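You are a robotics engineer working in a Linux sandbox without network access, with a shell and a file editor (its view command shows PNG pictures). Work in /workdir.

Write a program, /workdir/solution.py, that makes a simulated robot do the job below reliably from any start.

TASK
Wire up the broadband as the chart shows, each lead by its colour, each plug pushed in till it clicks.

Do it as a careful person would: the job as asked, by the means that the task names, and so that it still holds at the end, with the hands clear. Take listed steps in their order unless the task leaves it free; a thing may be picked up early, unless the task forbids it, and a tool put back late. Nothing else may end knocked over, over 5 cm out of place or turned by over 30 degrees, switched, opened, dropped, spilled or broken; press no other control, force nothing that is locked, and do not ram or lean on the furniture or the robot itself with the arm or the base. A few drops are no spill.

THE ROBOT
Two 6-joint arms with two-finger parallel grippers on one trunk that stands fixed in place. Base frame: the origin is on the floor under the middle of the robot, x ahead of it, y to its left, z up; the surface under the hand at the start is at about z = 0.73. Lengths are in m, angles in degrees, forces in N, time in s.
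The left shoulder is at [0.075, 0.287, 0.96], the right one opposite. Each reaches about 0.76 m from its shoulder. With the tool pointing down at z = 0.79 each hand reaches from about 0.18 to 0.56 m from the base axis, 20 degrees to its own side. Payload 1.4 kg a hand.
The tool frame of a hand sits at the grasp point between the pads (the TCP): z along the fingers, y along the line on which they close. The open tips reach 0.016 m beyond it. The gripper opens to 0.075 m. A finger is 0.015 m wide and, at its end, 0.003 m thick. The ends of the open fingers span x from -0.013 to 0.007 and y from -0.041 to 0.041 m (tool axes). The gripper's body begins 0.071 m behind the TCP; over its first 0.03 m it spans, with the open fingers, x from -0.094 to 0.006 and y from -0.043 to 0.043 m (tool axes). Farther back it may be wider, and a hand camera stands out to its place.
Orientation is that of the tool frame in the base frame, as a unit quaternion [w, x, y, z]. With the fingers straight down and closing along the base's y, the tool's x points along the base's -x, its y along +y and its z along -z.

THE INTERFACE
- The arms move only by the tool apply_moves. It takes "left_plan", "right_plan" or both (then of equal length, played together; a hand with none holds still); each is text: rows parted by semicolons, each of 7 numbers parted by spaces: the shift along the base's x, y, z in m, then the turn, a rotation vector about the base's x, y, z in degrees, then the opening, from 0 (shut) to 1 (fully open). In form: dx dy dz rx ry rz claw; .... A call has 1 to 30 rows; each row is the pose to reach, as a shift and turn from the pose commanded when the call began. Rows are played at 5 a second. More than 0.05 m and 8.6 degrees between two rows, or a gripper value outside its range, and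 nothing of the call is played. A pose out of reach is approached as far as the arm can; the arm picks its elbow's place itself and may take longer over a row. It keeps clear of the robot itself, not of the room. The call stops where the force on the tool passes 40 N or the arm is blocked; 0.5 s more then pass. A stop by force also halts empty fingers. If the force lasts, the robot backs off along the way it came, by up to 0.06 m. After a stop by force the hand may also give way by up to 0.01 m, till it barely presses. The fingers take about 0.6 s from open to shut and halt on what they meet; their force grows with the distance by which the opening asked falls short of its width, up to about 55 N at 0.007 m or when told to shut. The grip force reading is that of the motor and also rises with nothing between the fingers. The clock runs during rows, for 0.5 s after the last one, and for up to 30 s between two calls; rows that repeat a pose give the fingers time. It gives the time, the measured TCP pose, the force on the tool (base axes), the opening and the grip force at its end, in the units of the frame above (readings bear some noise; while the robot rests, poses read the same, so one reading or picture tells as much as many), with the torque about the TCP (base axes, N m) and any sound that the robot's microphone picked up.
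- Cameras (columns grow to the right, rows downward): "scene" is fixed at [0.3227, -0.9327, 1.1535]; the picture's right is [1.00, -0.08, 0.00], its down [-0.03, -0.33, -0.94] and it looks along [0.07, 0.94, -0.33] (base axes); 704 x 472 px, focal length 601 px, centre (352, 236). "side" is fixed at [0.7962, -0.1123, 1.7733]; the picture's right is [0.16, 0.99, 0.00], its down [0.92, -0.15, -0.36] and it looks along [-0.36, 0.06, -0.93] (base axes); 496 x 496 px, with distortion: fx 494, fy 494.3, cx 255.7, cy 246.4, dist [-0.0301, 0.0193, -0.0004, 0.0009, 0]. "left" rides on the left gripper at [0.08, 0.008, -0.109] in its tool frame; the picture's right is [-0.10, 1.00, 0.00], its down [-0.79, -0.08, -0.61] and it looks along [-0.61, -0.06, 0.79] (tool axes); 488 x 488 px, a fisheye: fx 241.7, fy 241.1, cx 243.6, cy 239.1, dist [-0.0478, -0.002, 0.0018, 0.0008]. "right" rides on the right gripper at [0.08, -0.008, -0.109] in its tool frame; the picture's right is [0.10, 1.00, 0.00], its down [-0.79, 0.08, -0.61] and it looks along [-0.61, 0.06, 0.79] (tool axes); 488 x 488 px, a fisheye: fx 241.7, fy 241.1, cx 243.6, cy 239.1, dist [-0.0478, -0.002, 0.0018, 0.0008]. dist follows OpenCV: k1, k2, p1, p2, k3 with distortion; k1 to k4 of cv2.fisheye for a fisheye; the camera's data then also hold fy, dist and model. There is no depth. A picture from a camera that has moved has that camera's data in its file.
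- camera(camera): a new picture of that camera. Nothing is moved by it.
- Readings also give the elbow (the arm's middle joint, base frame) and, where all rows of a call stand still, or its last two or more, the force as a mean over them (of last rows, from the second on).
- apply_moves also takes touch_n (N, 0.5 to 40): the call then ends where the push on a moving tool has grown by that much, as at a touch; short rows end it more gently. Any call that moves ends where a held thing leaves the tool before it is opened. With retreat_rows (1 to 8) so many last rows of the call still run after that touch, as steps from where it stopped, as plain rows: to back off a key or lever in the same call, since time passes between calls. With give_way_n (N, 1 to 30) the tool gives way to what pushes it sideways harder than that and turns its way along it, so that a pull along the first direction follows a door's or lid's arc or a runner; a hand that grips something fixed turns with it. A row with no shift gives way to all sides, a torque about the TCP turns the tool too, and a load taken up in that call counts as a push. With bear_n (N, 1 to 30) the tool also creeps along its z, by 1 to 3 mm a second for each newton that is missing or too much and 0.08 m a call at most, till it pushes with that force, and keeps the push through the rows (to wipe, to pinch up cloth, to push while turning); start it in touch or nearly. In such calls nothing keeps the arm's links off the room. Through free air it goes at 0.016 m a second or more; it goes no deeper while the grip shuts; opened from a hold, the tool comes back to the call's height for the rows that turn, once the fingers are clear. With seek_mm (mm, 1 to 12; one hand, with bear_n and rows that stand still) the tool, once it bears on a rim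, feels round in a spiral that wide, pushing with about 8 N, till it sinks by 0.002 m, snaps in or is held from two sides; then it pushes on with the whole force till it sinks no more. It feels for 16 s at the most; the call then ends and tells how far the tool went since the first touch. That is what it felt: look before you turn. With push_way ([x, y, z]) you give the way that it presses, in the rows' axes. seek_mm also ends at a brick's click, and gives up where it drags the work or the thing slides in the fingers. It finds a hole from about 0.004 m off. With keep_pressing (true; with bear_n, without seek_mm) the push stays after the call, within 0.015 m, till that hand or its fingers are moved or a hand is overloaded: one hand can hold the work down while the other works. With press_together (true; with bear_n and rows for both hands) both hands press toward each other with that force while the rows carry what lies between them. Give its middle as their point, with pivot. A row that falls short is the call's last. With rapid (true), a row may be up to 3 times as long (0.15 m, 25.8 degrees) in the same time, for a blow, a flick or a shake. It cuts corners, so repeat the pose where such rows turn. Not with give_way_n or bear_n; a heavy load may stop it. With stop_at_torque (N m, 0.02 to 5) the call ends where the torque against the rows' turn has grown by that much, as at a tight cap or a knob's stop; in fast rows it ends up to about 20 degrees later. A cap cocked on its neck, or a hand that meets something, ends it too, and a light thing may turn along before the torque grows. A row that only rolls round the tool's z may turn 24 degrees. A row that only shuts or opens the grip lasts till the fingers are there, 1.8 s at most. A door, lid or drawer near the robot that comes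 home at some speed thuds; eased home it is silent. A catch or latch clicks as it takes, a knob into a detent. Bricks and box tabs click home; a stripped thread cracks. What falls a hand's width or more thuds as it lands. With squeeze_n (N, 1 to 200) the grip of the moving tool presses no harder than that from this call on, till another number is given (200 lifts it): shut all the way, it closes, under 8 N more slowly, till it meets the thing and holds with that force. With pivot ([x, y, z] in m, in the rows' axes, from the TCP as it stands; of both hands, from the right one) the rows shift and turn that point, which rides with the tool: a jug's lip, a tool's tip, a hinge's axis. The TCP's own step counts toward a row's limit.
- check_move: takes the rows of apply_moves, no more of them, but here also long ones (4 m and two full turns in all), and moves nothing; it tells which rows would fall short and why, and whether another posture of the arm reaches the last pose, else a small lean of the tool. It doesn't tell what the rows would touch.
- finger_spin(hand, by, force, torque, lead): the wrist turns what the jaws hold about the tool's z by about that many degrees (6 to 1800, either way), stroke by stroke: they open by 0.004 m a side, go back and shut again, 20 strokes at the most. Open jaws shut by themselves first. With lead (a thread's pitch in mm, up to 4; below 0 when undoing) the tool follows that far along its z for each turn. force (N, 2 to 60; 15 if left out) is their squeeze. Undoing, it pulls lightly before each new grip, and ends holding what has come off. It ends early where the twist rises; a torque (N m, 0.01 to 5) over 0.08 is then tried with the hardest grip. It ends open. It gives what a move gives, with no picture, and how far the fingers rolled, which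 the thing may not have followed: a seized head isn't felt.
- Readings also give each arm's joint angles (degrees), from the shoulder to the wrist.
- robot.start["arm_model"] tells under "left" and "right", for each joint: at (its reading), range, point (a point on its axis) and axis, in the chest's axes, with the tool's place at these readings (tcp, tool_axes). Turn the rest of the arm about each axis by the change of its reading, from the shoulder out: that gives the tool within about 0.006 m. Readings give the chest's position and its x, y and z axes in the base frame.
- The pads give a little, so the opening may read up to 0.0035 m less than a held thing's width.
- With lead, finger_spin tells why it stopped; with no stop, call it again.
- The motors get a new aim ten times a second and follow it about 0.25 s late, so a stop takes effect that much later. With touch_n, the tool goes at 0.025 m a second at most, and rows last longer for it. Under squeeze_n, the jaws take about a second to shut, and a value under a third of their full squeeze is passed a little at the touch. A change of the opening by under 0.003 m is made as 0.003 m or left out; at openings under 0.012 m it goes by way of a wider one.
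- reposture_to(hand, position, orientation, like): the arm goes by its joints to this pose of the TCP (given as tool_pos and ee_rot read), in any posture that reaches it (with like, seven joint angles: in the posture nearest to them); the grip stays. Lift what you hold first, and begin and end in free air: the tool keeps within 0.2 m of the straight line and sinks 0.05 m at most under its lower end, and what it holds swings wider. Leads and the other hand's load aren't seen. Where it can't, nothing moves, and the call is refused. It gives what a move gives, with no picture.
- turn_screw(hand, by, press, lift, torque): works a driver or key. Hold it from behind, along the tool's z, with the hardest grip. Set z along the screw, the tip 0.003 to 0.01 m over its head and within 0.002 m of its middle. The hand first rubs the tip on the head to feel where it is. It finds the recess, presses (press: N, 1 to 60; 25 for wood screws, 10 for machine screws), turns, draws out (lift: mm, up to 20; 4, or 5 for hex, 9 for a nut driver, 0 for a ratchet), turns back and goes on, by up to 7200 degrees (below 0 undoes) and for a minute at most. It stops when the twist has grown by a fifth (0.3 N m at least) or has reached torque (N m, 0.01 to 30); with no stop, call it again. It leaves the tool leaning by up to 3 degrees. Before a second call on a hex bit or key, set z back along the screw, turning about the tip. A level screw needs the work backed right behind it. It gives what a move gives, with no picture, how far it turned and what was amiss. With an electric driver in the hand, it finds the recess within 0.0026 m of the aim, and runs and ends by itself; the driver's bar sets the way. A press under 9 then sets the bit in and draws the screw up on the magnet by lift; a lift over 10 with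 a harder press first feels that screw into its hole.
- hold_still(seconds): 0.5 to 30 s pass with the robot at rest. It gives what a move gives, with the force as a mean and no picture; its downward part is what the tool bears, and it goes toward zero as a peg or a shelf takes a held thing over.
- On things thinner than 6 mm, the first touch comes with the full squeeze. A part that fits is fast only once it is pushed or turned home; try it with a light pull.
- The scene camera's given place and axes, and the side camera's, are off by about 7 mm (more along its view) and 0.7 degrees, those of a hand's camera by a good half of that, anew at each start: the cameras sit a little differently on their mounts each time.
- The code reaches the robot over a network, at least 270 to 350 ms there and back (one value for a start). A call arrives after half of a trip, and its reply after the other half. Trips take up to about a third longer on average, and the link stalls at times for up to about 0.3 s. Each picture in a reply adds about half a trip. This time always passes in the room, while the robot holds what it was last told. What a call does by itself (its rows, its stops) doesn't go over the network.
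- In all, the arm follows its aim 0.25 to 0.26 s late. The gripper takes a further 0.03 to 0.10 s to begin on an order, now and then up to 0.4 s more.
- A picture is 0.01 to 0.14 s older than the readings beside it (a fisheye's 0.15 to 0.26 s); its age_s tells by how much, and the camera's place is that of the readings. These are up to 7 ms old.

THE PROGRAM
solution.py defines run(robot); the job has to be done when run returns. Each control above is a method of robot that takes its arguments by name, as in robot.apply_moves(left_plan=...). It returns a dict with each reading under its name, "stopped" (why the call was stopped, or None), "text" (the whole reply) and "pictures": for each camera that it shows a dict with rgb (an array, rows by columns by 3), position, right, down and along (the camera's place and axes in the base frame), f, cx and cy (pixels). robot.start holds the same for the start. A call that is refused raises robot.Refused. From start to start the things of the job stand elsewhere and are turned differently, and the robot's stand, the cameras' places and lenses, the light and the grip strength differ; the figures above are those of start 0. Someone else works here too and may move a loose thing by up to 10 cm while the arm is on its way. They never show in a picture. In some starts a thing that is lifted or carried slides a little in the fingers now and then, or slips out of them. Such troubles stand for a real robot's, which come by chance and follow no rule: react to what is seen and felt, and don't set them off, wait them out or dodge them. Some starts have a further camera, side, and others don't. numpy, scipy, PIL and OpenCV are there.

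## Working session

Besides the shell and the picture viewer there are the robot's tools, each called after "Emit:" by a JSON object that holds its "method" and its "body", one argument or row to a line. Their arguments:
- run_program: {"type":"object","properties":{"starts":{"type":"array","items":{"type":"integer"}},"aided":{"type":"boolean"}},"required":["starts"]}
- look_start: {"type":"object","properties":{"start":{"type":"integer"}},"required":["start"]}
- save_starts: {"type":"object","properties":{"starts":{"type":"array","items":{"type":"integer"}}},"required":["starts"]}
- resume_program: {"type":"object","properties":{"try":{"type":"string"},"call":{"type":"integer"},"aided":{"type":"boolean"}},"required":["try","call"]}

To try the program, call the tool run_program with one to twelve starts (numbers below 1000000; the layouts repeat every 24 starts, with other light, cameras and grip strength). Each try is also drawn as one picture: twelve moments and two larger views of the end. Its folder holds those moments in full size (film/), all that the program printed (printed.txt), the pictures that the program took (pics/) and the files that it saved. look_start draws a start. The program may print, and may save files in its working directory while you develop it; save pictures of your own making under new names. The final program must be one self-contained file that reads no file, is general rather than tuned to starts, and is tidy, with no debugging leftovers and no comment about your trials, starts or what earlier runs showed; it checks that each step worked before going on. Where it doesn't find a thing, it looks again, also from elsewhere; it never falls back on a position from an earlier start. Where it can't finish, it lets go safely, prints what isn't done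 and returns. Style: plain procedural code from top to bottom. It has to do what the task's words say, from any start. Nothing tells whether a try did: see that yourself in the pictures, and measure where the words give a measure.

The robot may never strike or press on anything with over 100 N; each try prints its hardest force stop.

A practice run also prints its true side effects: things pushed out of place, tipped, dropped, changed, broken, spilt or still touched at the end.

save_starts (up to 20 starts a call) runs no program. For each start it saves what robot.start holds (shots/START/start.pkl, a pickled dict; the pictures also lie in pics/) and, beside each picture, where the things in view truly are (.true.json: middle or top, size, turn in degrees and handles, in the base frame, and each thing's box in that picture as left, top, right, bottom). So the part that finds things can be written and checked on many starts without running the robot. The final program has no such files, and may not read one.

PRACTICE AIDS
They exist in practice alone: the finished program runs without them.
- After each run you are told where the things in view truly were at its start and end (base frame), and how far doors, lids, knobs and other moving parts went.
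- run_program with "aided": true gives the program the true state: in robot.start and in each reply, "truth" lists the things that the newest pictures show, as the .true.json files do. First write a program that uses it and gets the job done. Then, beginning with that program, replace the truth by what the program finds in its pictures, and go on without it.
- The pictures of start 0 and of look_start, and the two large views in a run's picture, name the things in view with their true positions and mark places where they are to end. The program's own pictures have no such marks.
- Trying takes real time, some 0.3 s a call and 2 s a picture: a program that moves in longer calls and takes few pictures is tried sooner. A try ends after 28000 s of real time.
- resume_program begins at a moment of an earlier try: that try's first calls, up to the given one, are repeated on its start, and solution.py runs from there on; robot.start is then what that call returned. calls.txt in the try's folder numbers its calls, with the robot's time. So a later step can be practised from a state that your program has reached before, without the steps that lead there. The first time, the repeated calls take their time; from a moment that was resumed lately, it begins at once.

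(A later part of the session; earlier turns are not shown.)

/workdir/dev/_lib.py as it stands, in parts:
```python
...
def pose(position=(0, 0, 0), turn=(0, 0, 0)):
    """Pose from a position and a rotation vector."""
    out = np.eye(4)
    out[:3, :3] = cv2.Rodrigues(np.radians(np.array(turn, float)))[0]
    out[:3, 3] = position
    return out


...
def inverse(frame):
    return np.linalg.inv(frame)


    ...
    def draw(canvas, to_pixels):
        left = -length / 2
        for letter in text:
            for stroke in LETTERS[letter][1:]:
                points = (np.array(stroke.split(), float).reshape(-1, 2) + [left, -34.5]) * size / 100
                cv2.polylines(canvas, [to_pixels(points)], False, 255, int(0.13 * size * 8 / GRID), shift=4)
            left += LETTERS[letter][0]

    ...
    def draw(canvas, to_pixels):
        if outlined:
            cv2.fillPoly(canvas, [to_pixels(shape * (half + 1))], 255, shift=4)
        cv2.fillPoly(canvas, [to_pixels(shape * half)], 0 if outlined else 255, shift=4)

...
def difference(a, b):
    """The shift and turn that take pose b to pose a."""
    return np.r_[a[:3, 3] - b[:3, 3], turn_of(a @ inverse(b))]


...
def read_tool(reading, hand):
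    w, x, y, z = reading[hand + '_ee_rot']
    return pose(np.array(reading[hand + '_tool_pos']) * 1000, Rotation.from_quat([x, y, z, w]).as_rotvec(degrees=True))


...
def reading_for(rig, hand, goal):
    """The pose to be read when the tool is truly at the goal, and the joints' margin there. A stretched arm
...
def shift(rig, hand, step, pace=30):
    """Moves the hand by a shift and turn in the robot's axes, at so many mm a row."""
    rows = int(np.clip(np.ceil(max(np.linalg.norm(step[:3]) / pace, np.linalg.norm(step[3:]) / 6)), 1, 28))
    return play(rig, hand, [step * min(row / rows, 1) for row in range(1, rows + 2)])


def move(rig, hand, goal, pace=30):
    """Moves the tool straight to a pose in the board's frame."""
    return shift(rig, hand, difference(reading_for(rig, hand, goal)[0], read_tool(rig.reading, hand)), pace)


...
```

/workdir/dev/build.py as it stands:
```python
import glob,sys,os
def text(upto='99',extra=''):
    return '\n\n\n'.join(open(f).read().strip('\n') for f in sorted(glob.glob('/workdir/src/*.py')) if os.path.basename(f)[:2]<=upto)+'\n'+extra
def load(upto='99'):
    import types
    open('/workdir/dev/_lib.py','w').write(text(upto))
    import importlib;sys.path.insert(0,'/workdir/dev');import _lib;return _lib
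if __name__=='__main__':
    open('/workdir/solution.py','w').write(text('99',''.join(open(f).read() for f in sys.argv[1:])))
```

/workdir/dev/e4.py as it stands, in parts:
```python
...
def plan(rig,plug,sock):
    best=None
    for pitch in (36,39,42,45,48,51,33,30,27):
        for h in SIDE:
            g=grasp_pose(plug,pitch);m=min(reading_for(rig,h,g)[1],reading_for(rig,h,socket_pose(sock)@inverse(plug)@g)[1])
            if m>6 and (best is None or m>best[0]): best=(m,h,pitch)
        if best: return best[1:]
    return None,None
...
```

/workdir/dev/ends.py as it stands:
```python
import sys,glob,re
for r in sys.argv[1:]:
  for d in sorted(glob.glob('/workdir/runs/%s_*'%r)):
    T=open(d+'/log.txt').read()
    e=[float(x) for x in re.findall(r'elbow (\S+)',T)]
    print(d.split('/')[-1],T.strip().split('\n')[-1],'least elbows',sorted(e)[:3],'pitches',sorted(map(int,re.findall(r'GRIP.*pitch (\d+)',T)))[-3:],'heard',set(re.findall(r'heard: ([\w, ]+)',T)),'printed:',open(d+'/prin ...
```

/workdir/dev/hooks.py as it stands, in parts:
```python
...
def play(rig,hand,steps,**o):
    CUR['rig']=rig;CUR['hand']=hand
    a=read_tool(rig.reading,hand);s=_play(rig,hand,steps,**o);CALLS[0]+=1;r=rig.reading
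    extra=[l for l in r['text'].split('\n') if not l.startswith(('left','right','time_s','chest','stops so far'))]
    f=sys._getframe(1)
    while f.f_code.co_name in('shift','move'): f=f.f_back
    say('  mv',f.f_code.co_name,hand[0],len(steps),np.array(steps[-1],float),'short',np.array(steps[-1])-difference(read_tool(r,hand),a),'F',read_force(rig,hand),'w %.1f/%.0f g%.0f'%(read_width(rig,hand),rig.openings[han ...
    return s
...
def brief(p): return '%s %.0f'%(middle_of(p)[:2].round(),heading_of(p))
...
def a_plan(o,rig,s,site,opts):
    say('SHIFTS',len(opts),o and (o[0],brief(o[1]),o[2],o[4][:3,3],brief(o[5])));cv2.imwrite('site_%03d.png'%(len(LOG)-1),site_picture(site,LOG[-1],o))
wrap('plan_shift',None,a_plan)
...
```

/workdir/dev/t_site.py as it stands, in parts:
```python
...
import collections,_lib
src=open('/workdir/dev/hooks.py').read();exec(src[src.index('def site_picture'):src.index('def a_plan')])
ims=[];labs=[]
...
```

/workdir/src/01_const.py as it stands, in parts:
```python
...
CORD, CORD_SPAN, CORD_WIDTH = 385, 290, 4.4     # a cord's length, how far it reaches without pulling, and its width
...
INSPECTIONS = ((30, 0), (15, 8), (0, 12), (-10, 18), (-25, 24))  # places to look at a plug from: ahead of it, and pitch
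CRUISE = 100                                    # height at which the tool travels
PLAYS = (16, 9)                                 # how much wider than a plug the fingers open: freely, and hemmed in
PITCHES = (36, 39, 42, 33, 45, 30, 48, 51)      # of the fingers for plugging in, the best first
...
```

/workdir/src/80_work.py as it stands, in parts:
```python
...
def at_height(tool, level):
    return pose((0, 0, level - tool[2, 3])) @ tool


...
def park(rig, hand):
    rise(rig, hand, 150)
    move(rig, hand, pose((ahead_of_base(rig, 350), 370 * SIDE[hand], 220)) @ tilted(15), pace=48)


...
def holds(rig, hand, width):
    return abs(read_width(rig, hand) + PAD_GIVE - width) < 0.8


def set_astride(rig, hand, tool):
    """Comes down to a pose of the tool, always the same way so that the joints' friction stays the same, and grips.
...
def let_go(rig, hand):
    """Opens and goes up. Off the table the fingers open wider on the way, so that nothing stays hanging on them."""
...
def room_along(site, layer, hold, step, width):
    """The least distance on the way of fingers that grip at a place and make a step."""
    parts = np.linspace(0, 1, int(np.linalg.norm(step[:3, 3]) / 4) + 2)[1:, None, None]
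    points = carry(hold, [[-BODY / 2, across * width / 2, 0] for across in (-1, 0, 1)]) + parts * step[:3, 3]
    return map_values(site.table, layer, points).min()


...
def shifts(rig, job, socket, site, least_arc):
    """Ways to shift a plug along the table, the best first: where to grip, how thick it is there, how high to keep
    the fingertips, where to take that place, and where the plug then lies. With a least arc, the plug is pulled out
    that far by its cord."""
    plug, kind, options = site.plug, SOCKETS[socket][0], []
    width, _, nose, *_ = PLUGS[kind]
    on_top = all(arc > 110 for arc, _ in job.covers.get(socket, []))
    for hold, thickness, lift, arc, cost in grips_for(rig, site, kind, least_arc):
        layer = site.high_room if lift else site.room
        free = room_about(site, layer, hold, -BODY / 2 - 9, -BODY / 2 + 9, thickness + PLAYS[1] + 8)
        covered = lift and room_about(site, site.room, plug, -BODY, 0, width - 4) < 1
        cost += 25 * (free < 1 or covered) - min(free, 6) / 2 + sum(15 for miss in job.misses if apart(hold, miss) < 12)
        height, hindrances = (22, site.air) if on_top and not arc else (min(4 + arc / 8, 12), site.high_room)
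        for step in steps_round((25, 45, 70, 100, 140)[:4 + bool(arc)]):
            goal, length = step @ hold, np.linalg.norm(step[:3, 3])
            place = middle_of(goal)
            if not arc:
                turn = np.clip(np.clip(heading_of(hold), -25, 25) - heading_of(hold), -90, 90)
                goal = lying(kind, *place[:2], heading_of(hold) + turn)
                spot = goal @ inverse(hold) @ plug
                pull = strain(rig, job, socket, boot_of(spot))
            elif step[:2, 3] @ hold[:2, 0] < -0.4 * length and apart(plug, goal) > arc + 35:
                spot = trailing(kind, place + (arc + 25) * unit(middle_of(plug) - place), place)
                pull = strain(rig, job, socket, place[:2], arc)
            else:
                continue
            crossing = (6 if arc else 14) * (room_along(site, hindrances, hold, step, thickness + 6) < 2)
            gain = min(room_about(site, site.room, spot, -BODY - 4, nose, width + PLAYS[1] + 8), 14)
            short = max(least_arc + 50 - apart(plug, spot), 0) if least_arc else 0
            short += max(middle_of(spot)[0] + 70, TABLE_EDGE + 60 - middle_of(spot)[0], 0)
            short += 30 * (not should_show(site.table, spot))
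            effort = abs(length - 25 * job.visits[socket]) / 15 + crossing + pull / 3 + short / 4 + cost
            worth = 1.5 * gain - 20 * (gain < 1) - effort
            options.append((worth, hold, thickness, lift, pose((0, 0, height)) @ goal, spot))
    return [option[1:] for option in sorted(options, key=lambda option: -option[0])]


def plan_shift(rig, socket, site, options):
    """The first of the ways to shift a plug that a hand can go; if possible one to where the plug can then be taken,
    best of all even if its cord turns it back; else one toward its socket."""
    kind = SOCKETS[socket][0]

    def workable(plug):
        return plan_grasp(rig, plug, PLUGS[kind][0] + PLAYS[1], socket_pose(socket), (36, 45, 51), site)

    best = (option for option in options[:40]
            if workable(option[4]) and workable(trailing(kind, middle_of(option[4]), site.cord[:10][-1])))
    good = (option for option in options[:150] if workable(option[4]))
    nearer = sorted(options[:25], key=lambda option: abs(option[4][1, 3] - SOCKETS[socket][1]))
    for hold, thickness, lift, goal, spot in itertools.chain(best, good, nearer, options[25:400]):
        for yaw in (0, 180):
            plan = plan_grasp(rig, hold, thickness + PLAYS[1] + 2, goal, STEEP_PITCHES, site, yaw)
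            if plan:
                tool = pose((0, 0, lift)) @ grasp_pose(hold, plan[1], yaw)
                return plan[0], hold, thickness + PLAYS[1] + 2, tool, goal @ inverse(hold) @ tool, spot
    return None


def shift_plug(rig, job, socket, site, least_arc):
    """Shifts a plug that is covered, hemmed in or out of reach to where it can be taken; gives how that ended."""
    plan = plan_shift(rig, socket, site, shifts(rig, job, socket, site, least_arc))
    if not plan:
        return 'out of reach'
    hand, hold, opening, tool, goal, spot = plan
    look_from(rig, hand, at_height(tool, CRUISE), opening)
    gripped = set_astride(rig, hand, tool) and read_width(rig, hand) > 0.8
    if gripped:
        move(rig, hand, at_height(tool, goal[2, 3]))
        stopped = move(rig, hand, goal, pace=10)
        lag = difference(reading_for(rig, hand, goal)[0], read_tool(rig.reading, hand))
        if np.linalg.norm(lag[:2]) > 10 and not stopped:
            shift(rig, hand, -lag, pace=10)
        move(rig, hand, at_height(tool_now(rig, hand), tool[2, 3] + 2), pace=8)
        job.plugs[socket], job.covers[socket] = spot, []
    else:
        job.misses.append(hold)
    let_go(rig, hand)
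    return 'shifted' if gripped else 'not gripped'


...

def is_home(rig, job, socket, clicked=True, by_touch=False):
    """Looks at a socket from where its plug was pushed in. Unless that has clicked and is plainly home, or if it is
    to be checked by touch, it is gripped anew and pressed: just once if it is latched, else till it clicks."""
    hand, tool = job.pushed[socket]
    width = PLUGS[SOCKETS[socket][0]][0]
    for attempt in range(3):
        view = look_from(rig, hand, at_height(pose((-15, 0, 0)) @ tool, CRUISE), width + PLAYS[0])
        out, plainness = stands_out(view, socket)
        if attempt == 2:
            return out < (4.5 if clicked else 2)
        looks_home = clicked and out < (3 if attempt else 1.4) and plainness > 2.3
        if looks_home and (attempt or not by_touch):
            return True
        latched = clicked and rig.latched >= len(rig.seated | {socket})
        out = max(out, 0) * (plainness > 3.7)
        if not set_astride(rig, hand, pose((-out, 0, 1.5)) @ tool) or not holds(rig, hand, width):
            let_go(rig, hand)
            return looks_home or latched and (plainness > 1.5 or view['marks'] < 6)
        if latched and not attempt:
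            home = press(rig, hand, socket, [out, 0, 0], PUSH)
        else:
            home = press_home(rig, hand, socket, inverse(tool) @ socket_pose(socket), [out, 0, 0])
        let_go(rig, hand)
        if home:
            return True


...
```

View /workdir/view/a.png

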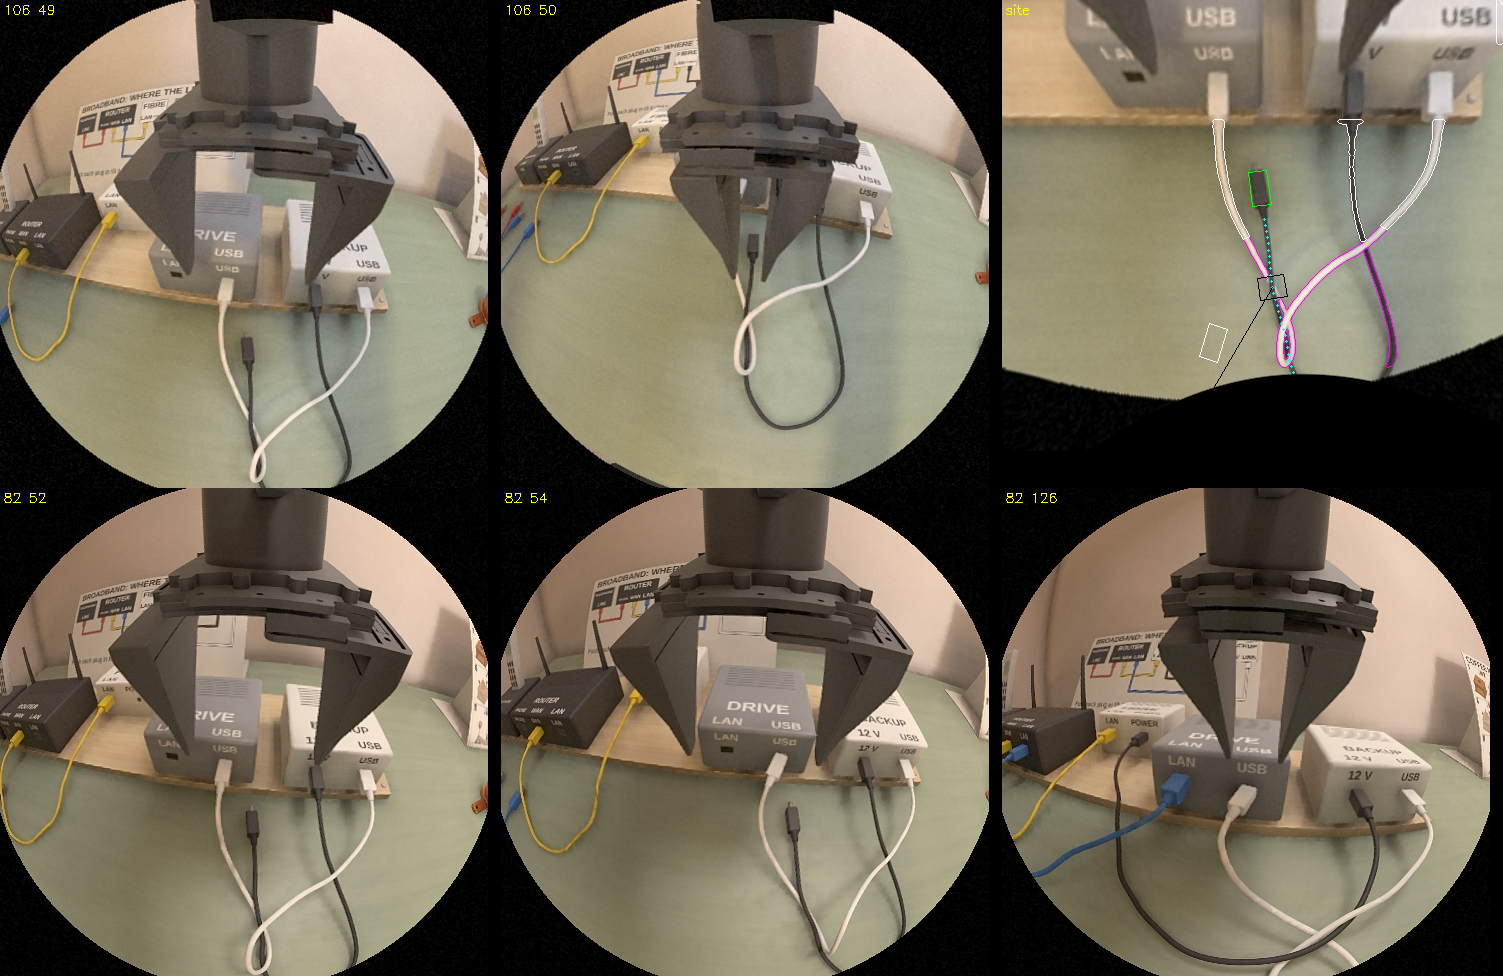

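```bash
cd /workdir; python - <<'E'
import glob,re,numpy as np
V=[]
for f in sorted(glob.glob('runs/0[23]*/log.txt')):
    if int(f[5:8])<24: continue
    for l in open(f):
        m=re.search(r'mv shift_plug \w \d+ \[(.*?)\] short \[(.*?)\]',l)
        if m:
            a=np.array(m[1].split(),float);s=np.array(m[2].split(),float)
            if np.linalg.norm(a[:2])>20 and np.linalg.norm(s[:2]-a[:2])>8: V.append((np.linalg.norm(s[:2]).round(),np.linalg.norm(a[:2]).round(),f[5:17]))
V.sort();print(len(V),np.percentile([v[0] for v in V],[50,75,90]),[(float(a),float(b),c) for a,b,c in V[-10:]])
E
python - <<'E'
def sub(p,old,new):
    s=open(p).read();assert s.count(old)==1,(p,old);open(p,'w').write(s.replace(old,new))
w='/workdir/src/80_work.py';c='/workdir/src/01_const.py'
sub(w,'''    the fingertips, where to take that place, and where the plug then lies. With a least arc, the plug is pulled out
    that far by its cord."""''','''    the fingertips, where to take that place, where the plug then lies, and how high to carry it. With a least arc,
    the plug is pulled out that far by its cord."""''')
sub(w,"""    on_top = all(arc > 110 for arc, _ in job.covers.get(socket, []))
""","""    bare = min((arc for arc, _ in job.covers.get(socket, [])), default=CORD)
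""")
sub(w,"(22, site.air) if on_top and not arc else","(22, site.air) if bare > 110 and not arc else")
sub(w,"""            crossing = (6 if arc else 14) * (room_along(site, hindrances, hold, step, thickness + 6) < 2)
""","""            crosses = room_along(site, hindrances, hold, step, thickness + 6) < 2
            hops = crosses and bare > 60 and not arc
            crossing = crosses * (6 if arc or hops else 14)
""")
sub(w,"options.append((worth, hold, thickness, lift, pose((0, 0, height)) @ goal, spot))","options.append((worth, hold, thickness, lift, goal, spot, HOP if hops else height))")
sub(w,"for hold, thickness, lift, goal, spot in itertools","for hold, thickness, lift, goal, spot, height in itertools")
sub(w,"""                return plan[0], hold, thickness + PLAYS[1] + 2, tool, goal @ inverse(hold) @ tool, spot
""","""                goal = pose((0, 0, height)) @ goal @ inverse(hold) @ tool
                return plan[0], hold, thickness + PLAYS[1] + 2, tool, goal, spot
""")
sub(w,"""        move(rig, hand, at_height(tool, goal[2, 3]))
        stopped = move(rig, hand, goal, pace=10)
        lag = difference(reading_for(rig, hand, goal)[0], read_tool(rig.reading, hand))
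        if np.linalg.norm(lag[:2]) > 10 and not stopped:
            shift(rig, hand, -lag, pace=10)
""","""        draw(rig, hand, at_height(tool, goal[2, 3]))
        draw(rig, hand, goal)
""")
sub(w,'''def shift_plug(''','''def draw(rig, hand, goal):
    """Takes what the hand holds to a pose bit by bit; stops and eases off where a cord comes taut."""
    start = read_tool(rig.reading, hand)
    way = difference(reading_for(rig, hand, goal)[0], start)
    count = int(np.linalg.norm(way[:3]) / 30) + 1
    for done in range(1, count + 1):
        if shift(rig, hand, way / count, pace=10):
            return
        lag = way * done / count - difference(read_tool(rig.reading, hand), start)
        if np.linalg.norm(lag[:3]) > TAUT:
            shift(rig, hand, -lag, pace=10)
            return


def shift_plug(''')
sub(c,"CRUISE = 100                                    # height at which the tool travels\n","CRUISE, HOP = 100, 65                           # the tool's height as it travels; a plug's lift over a hanging cord\nTAUT = 16                                       # how far the hand falls behind when a cord has come taut\n")
sub(w,'''def is_home(''','''def grip_anew(rig, hand, tool, width):
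    """Grips a plug that stands in its socket, lower down if it droops; gives whether it is held."""
    for height in (1.5, -3.5):
        rig.openings[hand] = width + PLAYS[0]
        if set_astride(rig, hand, pose((0, 0, height)) @ tool) and holds(rig, hand, width):
            return True
        let_go(rig, hand)
    return False


def is_home(''')
sub(w,"""        if not set_astride(rig, hand, pose((-out, 0, 1.5)) @ tool) or not holds(rig, hand, width):
            let_go(rig, hand)
            return""","""        if not grip_anew(rig, hand, pose((-out, 0, 0)) @ tool, width):
            return""")
sub('/workdir/dev/hooks.py',"o[4][:3,3],brief(o[5])","o[4][:3,3].round(),brief(o[5])")
E
python dev/build.py; python dev/lint.py | grep -v "undefined top"; ls runs/036_start82/state_* runs/036_start106/state_* | xargs -n1 basename | tr '\n' ' '
cat > dev/r.py <<'E'

RESUME=('036_start82',441)
_is=is_home
def experiment(rig,job):
    L=pickle.load(open('/workdir/runs/036_start82/log.pkl','rb'));vars(rig).update(L[125]['state'])
    job.pushed.update(pickle.load(open('/workdir/runs/036_start82/state_441.pkl','rb'))[2].pushed)
    CUR['socket']=('DRIVE','USB');print(is_home(rig,job,('DRIVE','USB'),by_touch=True));park(rig,rig.active)
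E
python dev/build.py dev/hooks.py dev/r.py
```

```text
118 [ 3.    6.75 51.9 ] [(56.0, 100.0, '032_start133'), (56.0, 141.0, '024_start55/'), (57.0, 103.0, '030_start79/'), (59.0, 69.0, '036_start58/'), (61.0, 62.0, '024_start54/'), (69.0, 93.0, '036_start58/'), (69.0, 96.0, '036_start130'), (88.0, 99.0, '024_start55/'), (99.0, 88.0, '024_start55/'), (114.0, 137.0, '036_start106')]
unused top: ['run']
shadows in drawn_mark {'draw'}
long: [] lines 1865
state_125.pkl state_151.pkl state_177.pkl state_226.pkl state_251.pkl state_280.pkl state_299.pkl state_32.pkl state_325.pkl state_334.pkl state_352.pkl state_377.pkl state_403.pkl state_427.pkl state_46.pkl state_465.pkl state_70.pkl state_98.pkl state_135.pkl state_161.pkl state_187.pkl state_202.pkl state_218.pkl state_246.pkl state_271.pkl state_275.pkl state_299.pkl state_314.pkl state_32.pkl state_329.pkl state_344.pkl state_369.pkl state_382.pkl state_393.pkl state_408.pkl state_425.pkl state_441.pkl state_46.pkl state_68.pkl state_96.pkl 
```

Emit:
{"method": "resume_program", "body": {
  "try": "036_start82",
  "call": 506,
  "aided": true
}}

```text
start 82: the program ran to its end; ended at 928 s after 36 calls; force stops 0; side effects: none; picture: runs/037_start82/film.png
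truly, at the start (base frame, m): yellow lead middle [0.362, 0.042, 0.732]; yellow plug middle [0.459, 0.124, 0.736], turned -66.0 degrees; yellow plug middle [0.498, 0.036, 0.736], turned -66.0 degrees; blue lead middle [0.335, 0.304, 0.733]; blue plug middle [0.458, 0.323, 0.737], turned -107.0 degrees; blue plug middle [0.45, 0.229, 0.736], turned -104.0 degrees; black lead middle [0.221, -0.156, 0.727]; black plug middle [0.34, -0.121, 0.737], turned -103.0 degrees; black plug middle [0.34, -0.219, 0.736], turned -98.0 degrees; red lead middle [0.354, 0.397, 0.733]; red plug middle [0.467, 0.465, 0.736], turned -79.0 degrees; red plug middle [0.483, 0.372, 0.736], turned -82.0 degrees; white lead middle [0.286, -0.061, 0.733]; white plug middle [0.414, -0.009, 0.735], turned -84.0 degrees; white plug middle [0.397, -0.107, 0.734], turned -87.0 degrees; thumb nut middle [0.33, -0.5, 0.741], turned -90.0 degrees
truly, at the end (base frame, m): yellow lead middle [0.488, 0.119, 0.75]; yellow plug middle [0.547, 0.215, 0.776], turned -89.0 degrees; yellow plug middle [0.649, 0.065, 0.776], turned -90.0 degrees; blue lead middle [0.448, 0.068, 0.75]; blue plug middle [0.547, 0.158, 0.776], turned -92.0 degrees; blue plug middle [0.547, -0.076, 0.776], turned -92.0 degrees; black lead middle [0.496, -0.097, 0.755]; black plug middle [0.648, 0.011, 0.776], turned -90.0 degrees; black plug middle [0.546, -0.222, 0.776], turned -90.0 degrees; red lead middle [0.433, 0.312, 0.75]; red plug middle [0.547, 0.39, 0.776], turned -89.0 degrees; red plug middle [0.547, 0.273, 0.776], turned -90.0 degrees; white lead middle [0.452, -0.193, 0.754]; white plug middle [0.545, -0.278, 0.776], turned -91.0 degrees; white plug middle [0.544, -0.133, 0.774], turned -90.0 degrees; thumb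 nut middle [0.33, -0.5, 0.741], turned -90.0 degrees
True
```

```bash
cd /workdir; grep -v " mv " runs/037_start82/log.txt | cut -c1-200 | sed 's/  */ /g'; grep -h "mv shift_plug" runs/036_start58/log.txt runs/032_start133/log.txt runs/030_start79/log.txt| cut -c1-170 | sed 's/  */ /g' | awk '$6>5'
```

```text
[443 860s] LOOK #0 is_home right marks 17 tool [ -39.35 -203.69 101.29] corr [-0.74 -0. -1.26 -0.27 -0.15 0.17]
[443 860s] HOME? #0 USB [4.5 6. ] true-est nose [-3.42 -0.99 -0.43
[447 866s] GRIP right width 0.0 pitch 36 off [2.06 0.24 2.63]
[453 875s] GRIP right width 11.7 pitch 36 off [-0.09 0.49 -1.55]
[454 880s] PRESS USB-C False [4.5 0. 0. ] 22 went [ 0.5 -0. 0.4] true nose (2.3 -0.8 -0.5) tilt -4 elbow 90.7
[458 885s] LOOK #1 is_home right marks 17 tool [ -37.72 -205.54 99.8 ] corr [ 0.89 -1.66 -0.08 0.01 0.11 -0.09]
[458 885s] HOME? #1 USB [6.2 4.5] true-est nose [-3.72 0.2 0.13
[462 891s] GRIP right width 11.7 pitch 36 off [-0.02 -0.43 -3.79]
[463 896s] PRESS USB-C False [6.2 0. 0. ] 22 went [ 2.1 -1.1 0.6] true nose (2.0 0.2 0.0) tilt -8 elbow 91.3
[465 902s] PRESS USB-C False [0 0 0] 28 went [1.2 0.1 0.8] elbow 89.8
[467 908s] PRESS USB-C False [0 0 0] 28 went [0.1 0.2 0.1] elbow 89.6
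[469 913s] PRESS USB-C False [0 0 0] 28 went [ 0.4 -0. 0.4] elbow 88.7
[471 919s] PRESS USB-C False [0 0 0] 28 went [-0.1 0.1 0.4] elbow 87.4
[475 923s] LOOK #2 is_home right marks 17 tool [ -39.11 -204.27 100.19] corr [-0.17 -0.03 -0.11 -0.05 0.04 -0. ]
[475 923s] HOME? #2 USB [2.5 6.2] true-est nose [-0.59 0.2 -0.04
[477 927s] END
[189 300s] mv shift_plug r 11 [-84.57 48.23 5.3 -0.65 -0.91 0.12] short [-9.37 -2.47 -4.3 -0.29 1.96 0.21] F [ 1.8 0. -0.3] w 2.4/0 g50 
[203 328s] mv shift_plug r 6 [-45.02 -0.73 8.02 -0.18 -0.24 0.09] short [-1.22 -0.23 -0.38 -0.35 -0.04 -0.21] F [ 1.2 -0.8 -0.4] w 2.4/0 g50 
[245 397s] mv shift_plug l 6 [ 10.06 -19.8 1.47 -0.51 0.74 -28.69] short [ 2.76 -0.1 1.77 -0.29 -0.62 -0.41] F [-2. 0.8 0.8] w 5.4/0 g50 
[311 508s] mv shift_plug l 15 [ 1.14 -139.48 5.27 0.18 -0.69 -0.02] short [-0.36 -3.58 -2.93 -0.54 0.1 -0.18] F [-0.4 1.1 0.8] w 2.2/0 g50 
[327 536s] mv shift_plug l 15 [ -67.92 -120.98 7.37 -0.13 -0.81 -0.02] short [-4.32 0.22 -3.53 0.24 0.53 -0.01] F [-0.4 1.5 -0.2] w 2.4/0 g50 
[367 604s] mv shift_plug r 9 [-63.8 -37.4 0.16 -0.29 0.9 0.93] short [-17.6 -4.4 2.26 -0.68 4.05 0.97] F [3.6 0.7 1.1] w 11.1/0 g50 
[384 632s] mv shift_plug r 11 [-1.16 97.05 2.57 -0.58 -0.13 0.05] short [-0.56 13.85 -1.73 2.44 -0.49 0.94] F [-1.1 -1.2 1.7] w 10.8/0 g50 
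[399 662s] mv shift_plug r 11 [-77.06 51.22 9.56 0.35 -2.59 -4.74] short [-67.36 15.82 -17.04 1.45 14.13 3.26] F [12. -5.1 -2.6] w 11.1/0 g50 
[400 665s] mv shift_plug r 9 [ 67.36 -15.82 17.04 -1.95 -14.05 -3.37] short [ 56.96 -16.02 11.64 -1.51 -11.18 -3.66] F [-0.5 -1.3 0.1] w 11.1/0 g50 
[401 667s] mv shift_plug r 7 [ 0.07 0.01 -45.31 -0. -0. -0. ] short [-2.63 -3.99 -6.01 -0.96 0.38 -0.38] F [1.2 0.3 0.8] w 11.1/0 g50 
[420 704s] mv shift_plug r 11 [-82.36 48.22 6.04 -0.63 -0.9 -0.11] short [-0.76 3.72 -1.16 0.38 0.29 -0.28] F [ 1.6 0.9 -0.6] w 1.9/0 g50 
[438 738s] mv shift_plug r 12 [ 50.13 89.9 9.22 -0.75 -2.54 -26.85] short [-2.57 -0.7 -7.48 -0.4 0.53 0. ] F [ 0.2 -1.2 0.2] w 11.1/0 g50 
[248 410s] mv shift_plug r 12 [ -0.68 -100.27 4.76 -0.09 -0.02 -0.02] short [-37.68 -41.77 -15.84 -7.92 8.35 -2.54] F [ 4.9 8.9 -0.4] w 3.1/0 g58 
[249 413s] mv shift_plug r 7 [37.68 41.77 15.84 7.91 -8.35 2.55] short [33.68 36.27 12.74 6.74 -7.33 1.77] F [ 2.4 2.5 -1.1] w 3.1/0 g60 
[149 240s] mv shift_plug r 12 [-48.58 -90.52 4.23 -0.55 -0.39 -0.01] short [-53.48 -19.12 -8.87 -4.79 10.95 -2.32] F [5.9 5. 0.4] w 2.2/0 g60 
[150 242s] mv shift_plug r 7 [ 53.48 19.12 8.87 4.78 -10.94 2.39] short [48.28 15.12 7.27 3.65 -9.84 1.62] F [ 1.7 0.3 -0.2] w 2.2/0 g60 
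[194 316s] mv shift_plug r 8 [-24.78 -38.03 2.69 1.61 0.71 -40.7 ] short [ 1.62 -1.23 1.99 -0.52 0.24 -0.25] F [1.9 0.2 0.1] w 4.7/0 g60 
```

```bash
cd /workdir; sed -i 's/\bdraw(rig, hand/drag(rig, hand/' src/80_work.py; sed -i "s/while f.f_code.co_name in('shift','move')/while f.f_code.co_name in('shift','move')/" dev/hooks.py; python dev/build.py; python dev/lint.py | grep -v "undefined top"; python dev/build.py dev/hooks.py; rm -rf dev/src_v9; cp -r src dev/src_v9
```

```text
unused top: ['run']
long: [] lines 1865
```

Emit:
{"method": "run_program", "body": {
  "starts": [106,82,154,178],
  "aided": true
}}

```text
start 106: the program ran to its end; ended at 724 s after 442 calls; force stops 0; side effects: none; picture: runs/038_start106/film.png
truly, at the start (base frame, m): yellow lead middle [0.362, 0.042, 0.732]; yellow plug middle [0.459, 0.124, 0.736], turned -66.0 degrees; yellow plug middle [0.498, 0.036, 0.736], turned -66.0 degrees; blue lead middle [0.335, 0.304, 0.733]; blue plug middle [0.458, 0.323, 0.737], turned -107.0 degrees; blue plug middle [0.45, 0.229, 0.736], turned -104.0 degrees; black lead middle [0.221, -0.156, 0.727]; black plug middle [0.34, -0.121, 0.737], turned -103.0 degrees; black plug middle [0.34, -0.219, 0.736], turned -97.0 degrees; red lead middle [0.354, 0.397, 0.733]; red plug middle [0.467, 0.465, 0.736], turned -79.0 degrees; red plug middle [0.483, 0.372, 0.736], turned -82.0 degrees; white lead middle [0.286, -0.061, 0.733]; white plug middle [0.414, -0.009, 0.735], turned -84.0 degrees; white plug middle [0.398, -0.107, 0.734], turned -87.0 degrees; thumb nut middle [0.33, -0.5, 0.741], turned -90.0 degrees
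truly, at the end (base frame, m): yellow lead middle [0.49, 0.108, 0.752]; yellow plug middle [0.547, 0.214, 0.776], turned -88.0 degrees; yellow plug middle [0.649, 0.065, 0.776], turned -90.0 degrees; blue lead middle [0.439, 0.043, 0.752]; blue plug middle [0.547, 0.157, 0.776], turned -90.0 degrees; blue plug middle [0.547, -0.077, 0.776], turned -91.0 degrees; black lead middle [0.496, -0.099, 0.756]; black plug middle [0.648, 0.011, 0.776], turned -90.0 degrees; black plug middle [0.546, -0.222, 0.775], turned -90.0 degrees; red lead middle [0.43, 0.321, 0.75]; red plug middle [0.547, 0.39, 0.776], turned -89.0 degrees; red plug middle [0.547, 0.273, 0.776], turned -90.0 degrees; white lead middle [0.449, -0.19, 0.754]; white plug middle [0.545, -0.276, 0.776], turned -94.0 degrees; white plug middle [0.544, -0.133, 0.776], turned -90.0 degrees; thumb nut middle [0.33, -0.5, 0.741], turned -90.0 degrees

start 82: the program ran to its end; ended at 922 s after 526 calls; force stops 0; side effects: none; picture: runs/038_start82/film.png
truly, at the start (base frame, m): yellow lead middle [0.362, 0.042, 0.732]; yellow plug middle [0.459, 0.124, 0.736], turned -66.0 degrees; yellow plug middle [0.498, 0.036, 0.736], turned -66.0 degrees; blue lead middle [0.335, 0.304, 0.733]; blue plug middle [0.458, 0.323, 0.737], turned -107.0 degrees; blue plug middle [0.45, 0.229, 0.736], turned -104.0 degrees; black lead middle [0.221, -0.156, 0.727]; black plug middle [0.34, -0.121, 0.737], turned -103.0 degrees; black plug middle [0.34, -0.219, 0.736], turned -98.0 degrees; red lead middle [0.354, 0.397, 0.733]; red plug middle [0.467, 0.465, 0.736], turned -79.0 degrees; red plug middle [0.483, 0.372, 0.736], turned -82.0 degrees; white lead middle [0.286, -0.061,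 0.733]; white plug middle [0.414, -0.009, 0.735], turned -84.0 degrees; white plug middle [0.397, -0.107, 0.734], turned -87.0 degrees; thumb nut middle [0.33, -0.5, 0.741], turned -90.0 degrees
truly, at the end (base frame, m): yellow lead middle [0.489, 0.114, 0.749]; yellow plug middle [0.547, 0.214, 0.776], turned -88.0 degrees; yellow plug middle [0.649, 0.065, 0.776], turned -90.0 degrees; blue lead middle [0.454, 0.072, 0.753]; blue plug middle [0.547, 0.158, 0.776], turned -92.0 degrees; blue plug middle [0.547, -0.077, 0.776], turned -91.0 degrees; black lead middle [0.496, -0.099, 0.756]; black plug middle [0.648, 0.011, 0.776], turned -90.0 degrees; black plug middle [0.546, -0.222, 0.776], turned -90.0 degrees; red lead middle [0.461, 0.272, 0.759]; red plug middle [0.547, 0.39, 0.776], turned -89.0 degrees; red plug middle [0.546, 0.273, 0.776], turned -89.0 degrees; white lead middle [0.449, -0.19, 0.754]; white plug middle [0.545, -0.276, 0.776], turned -94.0 degrees; white plug middle [0.544, -0.133, 0.776], turned -90.0 degrees; thumb nut middle [0.33, -0.5, 0.741], turned -90.0 degrees

start 154: the program ran to its end; ended at 860 s after 532 calls; force stops 0; side effects: none; picture: runs/038_start154/film.png
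truly, at the start (base frame, m): yellow lead middle [0.362, 0.042, 0.732]; yellow plug middle [0.459, 0.124, 0.736], turned -66.0 degrees; yellow plug middle [0.498, 0.036, 0.736], turned -66.0 degrees; blue lead middle [0.335, 0.304, 0.733]; blue plug middle [0.458, 0.323, 0.737], turned -107.0 degrees; blue plug middle [0.45, 0.229, 0.736], turned -104.0 degrees; black lead middle [0.221, -0.156, 0.727]; black plug middle [0.34, -0.121, 0.737], turned -103.0 degrees; black plug middle [0.34, -0.219, 0.736], turned -97.0 degrees; red lead middle [0.354, 0.397, 0.733]; red plug middle [0.467, 0.465, 0.736], turned -79.0 degrees; red plug middle [0.483, 0.372, 0.736], turned -82.0 degrees; white lead middle [0.286, -0.061, 0.733]; white plug middle [0.414, -0.009, 0.735], turned -84.0 degrees; white plug middle [0.398, -0.107, 0.734], turned -87.0 degrees
truly, at the end (base frame, m): yellow lead middle [0.491, 0.104, 0.752]; yellow plug middle [0.547, 0.214, 0.776], turned -88.0 degrees; yellow plug middle [0.649, 0.065, 0.776], turned -90.0 degrees; blue lead middle [0.439, 0.041, 0.75]; blue plug middle [0.547, 0.157, 0.776], turned -90.0 degrees; blue plug middle [0.547, -0.076, 0.776], turned -91.0 degrees; black lead middle [0.496, -0.09, 0.763]; black plug middle [0.648, 0.011, 0.776], turned -90.0 degrees; black plug middle [0.546, -0.222, 0.776], turned -90.0 degrees; red lead middle [0.432, 0.314, 0.75]; red plug middle [0.547, 0.39, 0.776], turned -89.0 degrees; red plug middle [0.547, 0.272, 0.776], turned -88.0 degrees; white lead middle [0.45, -0.182, 0.756]; white plug middle [0.546, -0.278, 0.776], turned -91.0 degrees; white plug middle [0.544, -0.133, 0.776], turned -90.0 degrees; thumb nut middle [0.33, -0.5, 0.741], turned -90.0 degrees

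start 178: the program ran to its end; ended at 661 s after 409 calls; force stops 0; side effects: none; picture: runs/038_start178/film.png
truly, at the start (base frame, m): yellow lead middle [0.362, 0.042, 0.732]; yellow plug middle [0.459, 0.124, 0.736], turned -66.0 degrees; yellow plug middle [0.498, 0.036, 0.736], turned -66.0 degrees; blue lead middle [0.335, 0.304, 0.733]; blue plug middle [0.458, 0.323, 0.737], turned -107.0 degrees; blue plug middle [0.45, 0.229, 0.736], turned -104.0 degrees; black lead middle [0.221, -0.156, 0.727]; black plug middle [0.34, -0.121, 0.737], turned -103.0 degrees; black plug middle [0.34, -0.219, 0.736], turned -98.0 degrees; red lead middle [0.354, 0.397, 0.733]; red plug middle [0.468, 0.465, 0.736], turned -79.0 degrees; red plug middle [0.483, 0.372, 0.736], turned -82.0 degrees; white lead middle [0.286, -0.061, 0.733]; white plug middle [0.414, -0.009, 0.735], turned -84.0 degrees; white plug middle [0.397, -0.107, 0.734], turned -87.0 degrees
truly, at the end (base frame, m): yellow lead middle [0.488, 0.117, 0.75]; yellow plug middle [0.547, 0.215, 0.776], turned -90.0 degrees; yellow plug middle [0.649, 0.065, 0.776], turned -90.0 degrees; blue lead middle [0.447, 0.062, 0.751]; blue plug middle [0.547, 0.157, 0.776], turned -91.0 degrees; blue plug middle [0.547, -0.077, 0.776], turned -91.0 degrees; black lead middle [0.496, -0.096, 0.753]; black plug middle [0.647, 0.011, 0.776], turned -90.0 degrees; black plug middle [0.545, -0.222, 0.775], turned -90.0 degrees; red lead middle [0.466, 0.266, 0.763]; red plug middle [0.547, 0.39, 0.776], turned -90.0 degrees; red plug middle [0.547, 0.273, 0.776], turned -89.0 degrees; white lead middle [0.453, -0.19, 0.754]; white plug middle [0.545, -0.278, 0.776], turned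 -91.0 degrees; white plug middle [0.544, -0.133, 0.776], turned -90.0 degrees; thumb nut middle [0.33, -0.5, 0.741], turned -90.0 degrees
```

```bash
cd /workdir; ls; ls dev src; python dev/ends.py 038 | cut -c1-250; dev/rep.sh 038 | cut -c1-250
```

```text
__pycache__
dev
log.txt
pics
runs
shots
solution.py
src
start0
view
dev:
DB.pkl
HD.pkl
P.pkl
_lib.py
arm.py
ba.py
base0.py
blk.pkl
boards.pkl
build.py
camlib.py
common.py
draw_layouts.py
e1.py
e2.py
e3.py
e4.py
e5.py
e6.py
ends.py
find.pkl
g1.py
grip.pkl
gripba.py
gripba2.py
hd2.py
held_data.py
hooks.py
layouts.py
lint.py
mont.py
plugdata.py
r.py
rays.txt
rep.sh
src_v31
src_v4
src_v5
src_v6
src_v61
src_v7
src_v8
src_v9
t_blk.py
t_board.py
t_chart.py
t_edge.py
t_elbow.py
t_find.py
t_free.py
t_fric.py
t_goal.py
t_goal2.py
t_h2.py
t_h3.py
t_held.py
t_hov.py
t_k.py
t_k2.py
t_k3.py
t_lock.py
t_look.py
t_map.py
t_off.py
t_order.py
t_ov.py
t_plugs.py
t_reach.py
t_same.py
t_share.py
t_site.py
t_still.py
t_stretch.py
t_trace.py
t_usbc.py
t_w.py
t_x.py
t_y.py
tex.py
v2.py
views.py
x0.py
x1.py
x2.py
x3.py
x4.py
x5.py
x6.py

src:
00_head.py
01_const.py
10_geom.py
20_hand.py
30_board.py
40_arm.py
50_plugs.py
55_held.py
60_rig.py
70_order.py
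80_work.py
038_start106 [442 724s] END least elbows [43.3, 48.0, 50.9] pitches [42, 42, 48] heard {'snap'} printed: 
038_start154 [532 860s] END least elbows [45.3, 48.3, 48.8] pitches [42, 42, 48] heard {'snap'} printed: 
038_start178 [409 661s] END least elbows [44.7, 49.2, 49.7] pitches [42, 42, 48] heard {'snap'} printed: 
038_start82 [526 922s] END least elbows [46.2, 48.5, 51.0] pitches [42, 42, 48] heard {'snap'} printed: 
== 038_start106 [442 724s] END
[32 44s] survey
@32 bla/BAC #12r [-219 -288 ] -8 S g11.1/p14 -> shifted
@177 bla/FIB #49r [ -58 -231 ] 8 S g2.2/p0 off[1.11, -1.53, 4.3] -> shifted
@192 bla/FIB #52r [ -53 -236 ] 8 S g11.2/p14 -> shifted
@268 blu/ROU #69l [-75 216 ] 52 -> put off/lost
@296 blu/ROU #77l [-75 215 ] 51 S g14.3/p28 -> shifted
@311 blu/ROU #79l [-47 203 ] 36 S g2.4/p14 off[1.81, -0.94, 4.87] -> shifted
@327 blu/ROU #82l [-42 166 ] 32 -> put off/lost
@353 blu/ROU #89l [-41 187 ] 15 ERR[-13.15   5.15  37.18] S g2.0/p14 -> shifted
plain: 10
== 038_start154 [532 860s] END
[32 41s] survey
@32 bla/BAC #12r [-218 -289 ] -8 S g11.0/p14 -> shifted
    [179 281s] GUESS ('FIBRE', 'POWER') [ -37. -213.] 34
@177 bla/FIB #50r [ -59 -229 ] 8 S g2.4/p28 -> shifted
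    [198 312s] GUESS ('FIBRE', 'POWER') [-170. -202.] 27
@196 bla/FIB #52r [-170 -202 ] 27 UNSEEN S g2.2/p0 -> shifted
@238 blu/ROU #62l [-74 214 ] 52 -> put off/lost
@242 red/TEL #63l [-109 365 ] 62 g14.3/p36 P-[14.9 -0.4 -0. ] 22 went [ 4.3 0.5 -2. ] n (-5.1 1.4 0.0) tilt 0 elbow 103.4 STOP(press) P-[0 0 0] 28 went [-1.2 -1. -0.5] elbow 103.3 P+ -> home
@278 blu/ROU #74l [-74 213 ] 51 S g14.3/p28 -> shifted
@293 blu/ROU #76l [-48 203 ] 36 S g25.9/p14 off[0.5, -0.34, 29.23] -> not gripped
@301 blu/ROU #78l [-48 203 ] 36 S g3.0/p14 -> shifted
@319 blu/ROU #81l [-49 159 ] 28 -> put off/lost
@347 bla/FIB #90r [-152 -264 ] -20 ERR[-2.81 -1.03  7.09] S g2.3/p0 -> shifted
@368 bla/FIB #93r [-203 -145 ] 42 S g11.0/p14 -> shifted
@419 blu/ROU #102l [-42 188 ] 20 ERR[-11.52   3.67  29.01] S g3.4/p14 -> shifted
@436 blu/ROU #105l [-41 179 ] 25 ERR[-7.71  8.26 25.14] S g2.0/p14 -> shifted
@456 blu/ROU #107l [-138 83 ] 58 S g13.9/p14 -> shifted
plain: 9
== 038_start178 [409 661s] END
[32 41s] survey
@32 bla/BAC #12r [-217 -290 ] -6 ERR[-3.46 -0.51  0.  ] S g11.2/p14 -> shifted
@46 bla/BAC #14r [-194 -289 ] -8 g10.9/p36 P-[12.9 0.5 0.5] 22 went [10.7 0.7 1.5] n (-6.3 -1.0 -1.0) tilt 0 elbow 100.9 STOP(press) P+ -> home
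@125 whi/BAC #34r [-130 -74 ] 34 S g14.7/p14 -> shifted
    [220 354s] GUESS ('FIBRE', 'POWER') [-158. -337.] -0
@218 bla/FIB #60r [ -58 -228 ] 8 S g2.8/p14 off[2.64, 1.81, 3.94] -> shifted
    [270 436s] GUESS ('DRIVE', 'LAN') [-81. 129.] 23
@267 blu/DRI #69l [-92 116 ] 2 S g1.8/p0 -> shifted
@311 red/ROU #79l [-100 224 ] 76 g14.3/p36 P-[15.7 0.6 0.7] 22 went [12.8 0. 0.6] n (-5.1 0.0 0.3) tilt -3 elbow 106.7 STOP(press) P-[0 0 0] 28 went [ 1.8 -0.2 0.3] elbow 106.1 STOP(press) P+ g14.3/p36 P-[2.2 0. 0. ] 22 went [1. 0.5 0.1] n (9.9 0.0 -
plain: 8
== 038_start82 [526 922s] END
[32 42s] survey
@32 bla/BAC #12r [-220 -288 ] -8 S g11.2/p14 -> shifted
@96 whi/DRI #27r [-158 -176 ] 0 g12.0/p36 P-[13.2 -0.3 0.8] 22 went [ 9.1 -0.8 2. ] n (-8.8 0.2 -1.0) tilt 0 elbow 90.6 STOP(press) P+ -> home
@175 bla/FIB #47r [ -59 -229 ] 10 S g2.6/p14 off[2.72, -1.87, 4.69] -> shifted
@190 bla/FIB #50r [ -52 -238 ] 0 S g11.2/p14 -> shifted
@266 blu/ROU #66l [-72 217 ] 54 -> put off/lost
@270 red/TEL #67l [-109 365 ] 63 g14.0/p36 P-[17.8 0.5 0.4] 22 went [ 7.1 1. -1.4] n (-7.0 0.0 -1.0) tilt 0 elbow 103.9 STOP(press) P-[0 0 0] 28 went [-1.1 -0.1 -1.3] elbow 103.9 P+ -> home
@304 blu/ROU #77l [-72 215 ] 52 S g14.3/p14 off[0.14, 0.48, 4.64] -> shifted
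@320 blu/ROU #79l [-60 210 ] 39 ERR[-0.8   3.24  7.7 ] S g14.3/p14 -> shifted
@334 blu/ROU #81l [-63 198 ] 53 -> put off/lost
@336 red/ROU #82l [-24 225 ] 54 g29.9/p36 off[-4.58, 0.58, 17.97] -> not gripped
@345 red/ROU #84l [-24 225 ] 54 g29.9/p36 off[-4.68, 1.4, 15.37] -> not gripped
@355 blu/ROU #86l [-63 198 ] 54 HOOK S g0.0/p28 off[8.12, -1.73, 5.62] -> not gripped
@366 red/ROU #88l [-25 225 ] 51 g30.7/p36 off[-3.98, 1.7, 17.39] -> not gripped
@375 blu/ROU #90l [-64 198 ] 56 HOOK g14.0/p36 off[4.17, -1.54, 5.33] W P-[13.6 -2. -1.1] 22 went [ 3. -0.5 -6.7] n (-3.1 3.0 0.4) tilt -1 elbow 100.6 STOP(press) P-[0 0 0] 28 went [-0.3 0.5 1.4] elbow 99.1 P+ -> home
@412 red/ROU #102l [-78 173 ] 131 ERR[ 0.99  3.41 -0.25] S g14.0/p0 -> shifted
@429 red/ROU #105l [-76 173 ] 125 S g0.0/p28 -> not gripped
@442 red/ROU #107l [-75 177 ] 124 S g0.0/p40 -> not gripped
@453 red/ROU #109l [-54 188 ] 102 S g14.0/p14 -> shifted
@469 red/ROU #111l [-63 244 ] 86 g14.3/p36 HELD#113 s7.0 fit[-0.5, -2.7, 11.0] true[-3.4, -3.8, 12.0] P+ -> home
plain: 6
```

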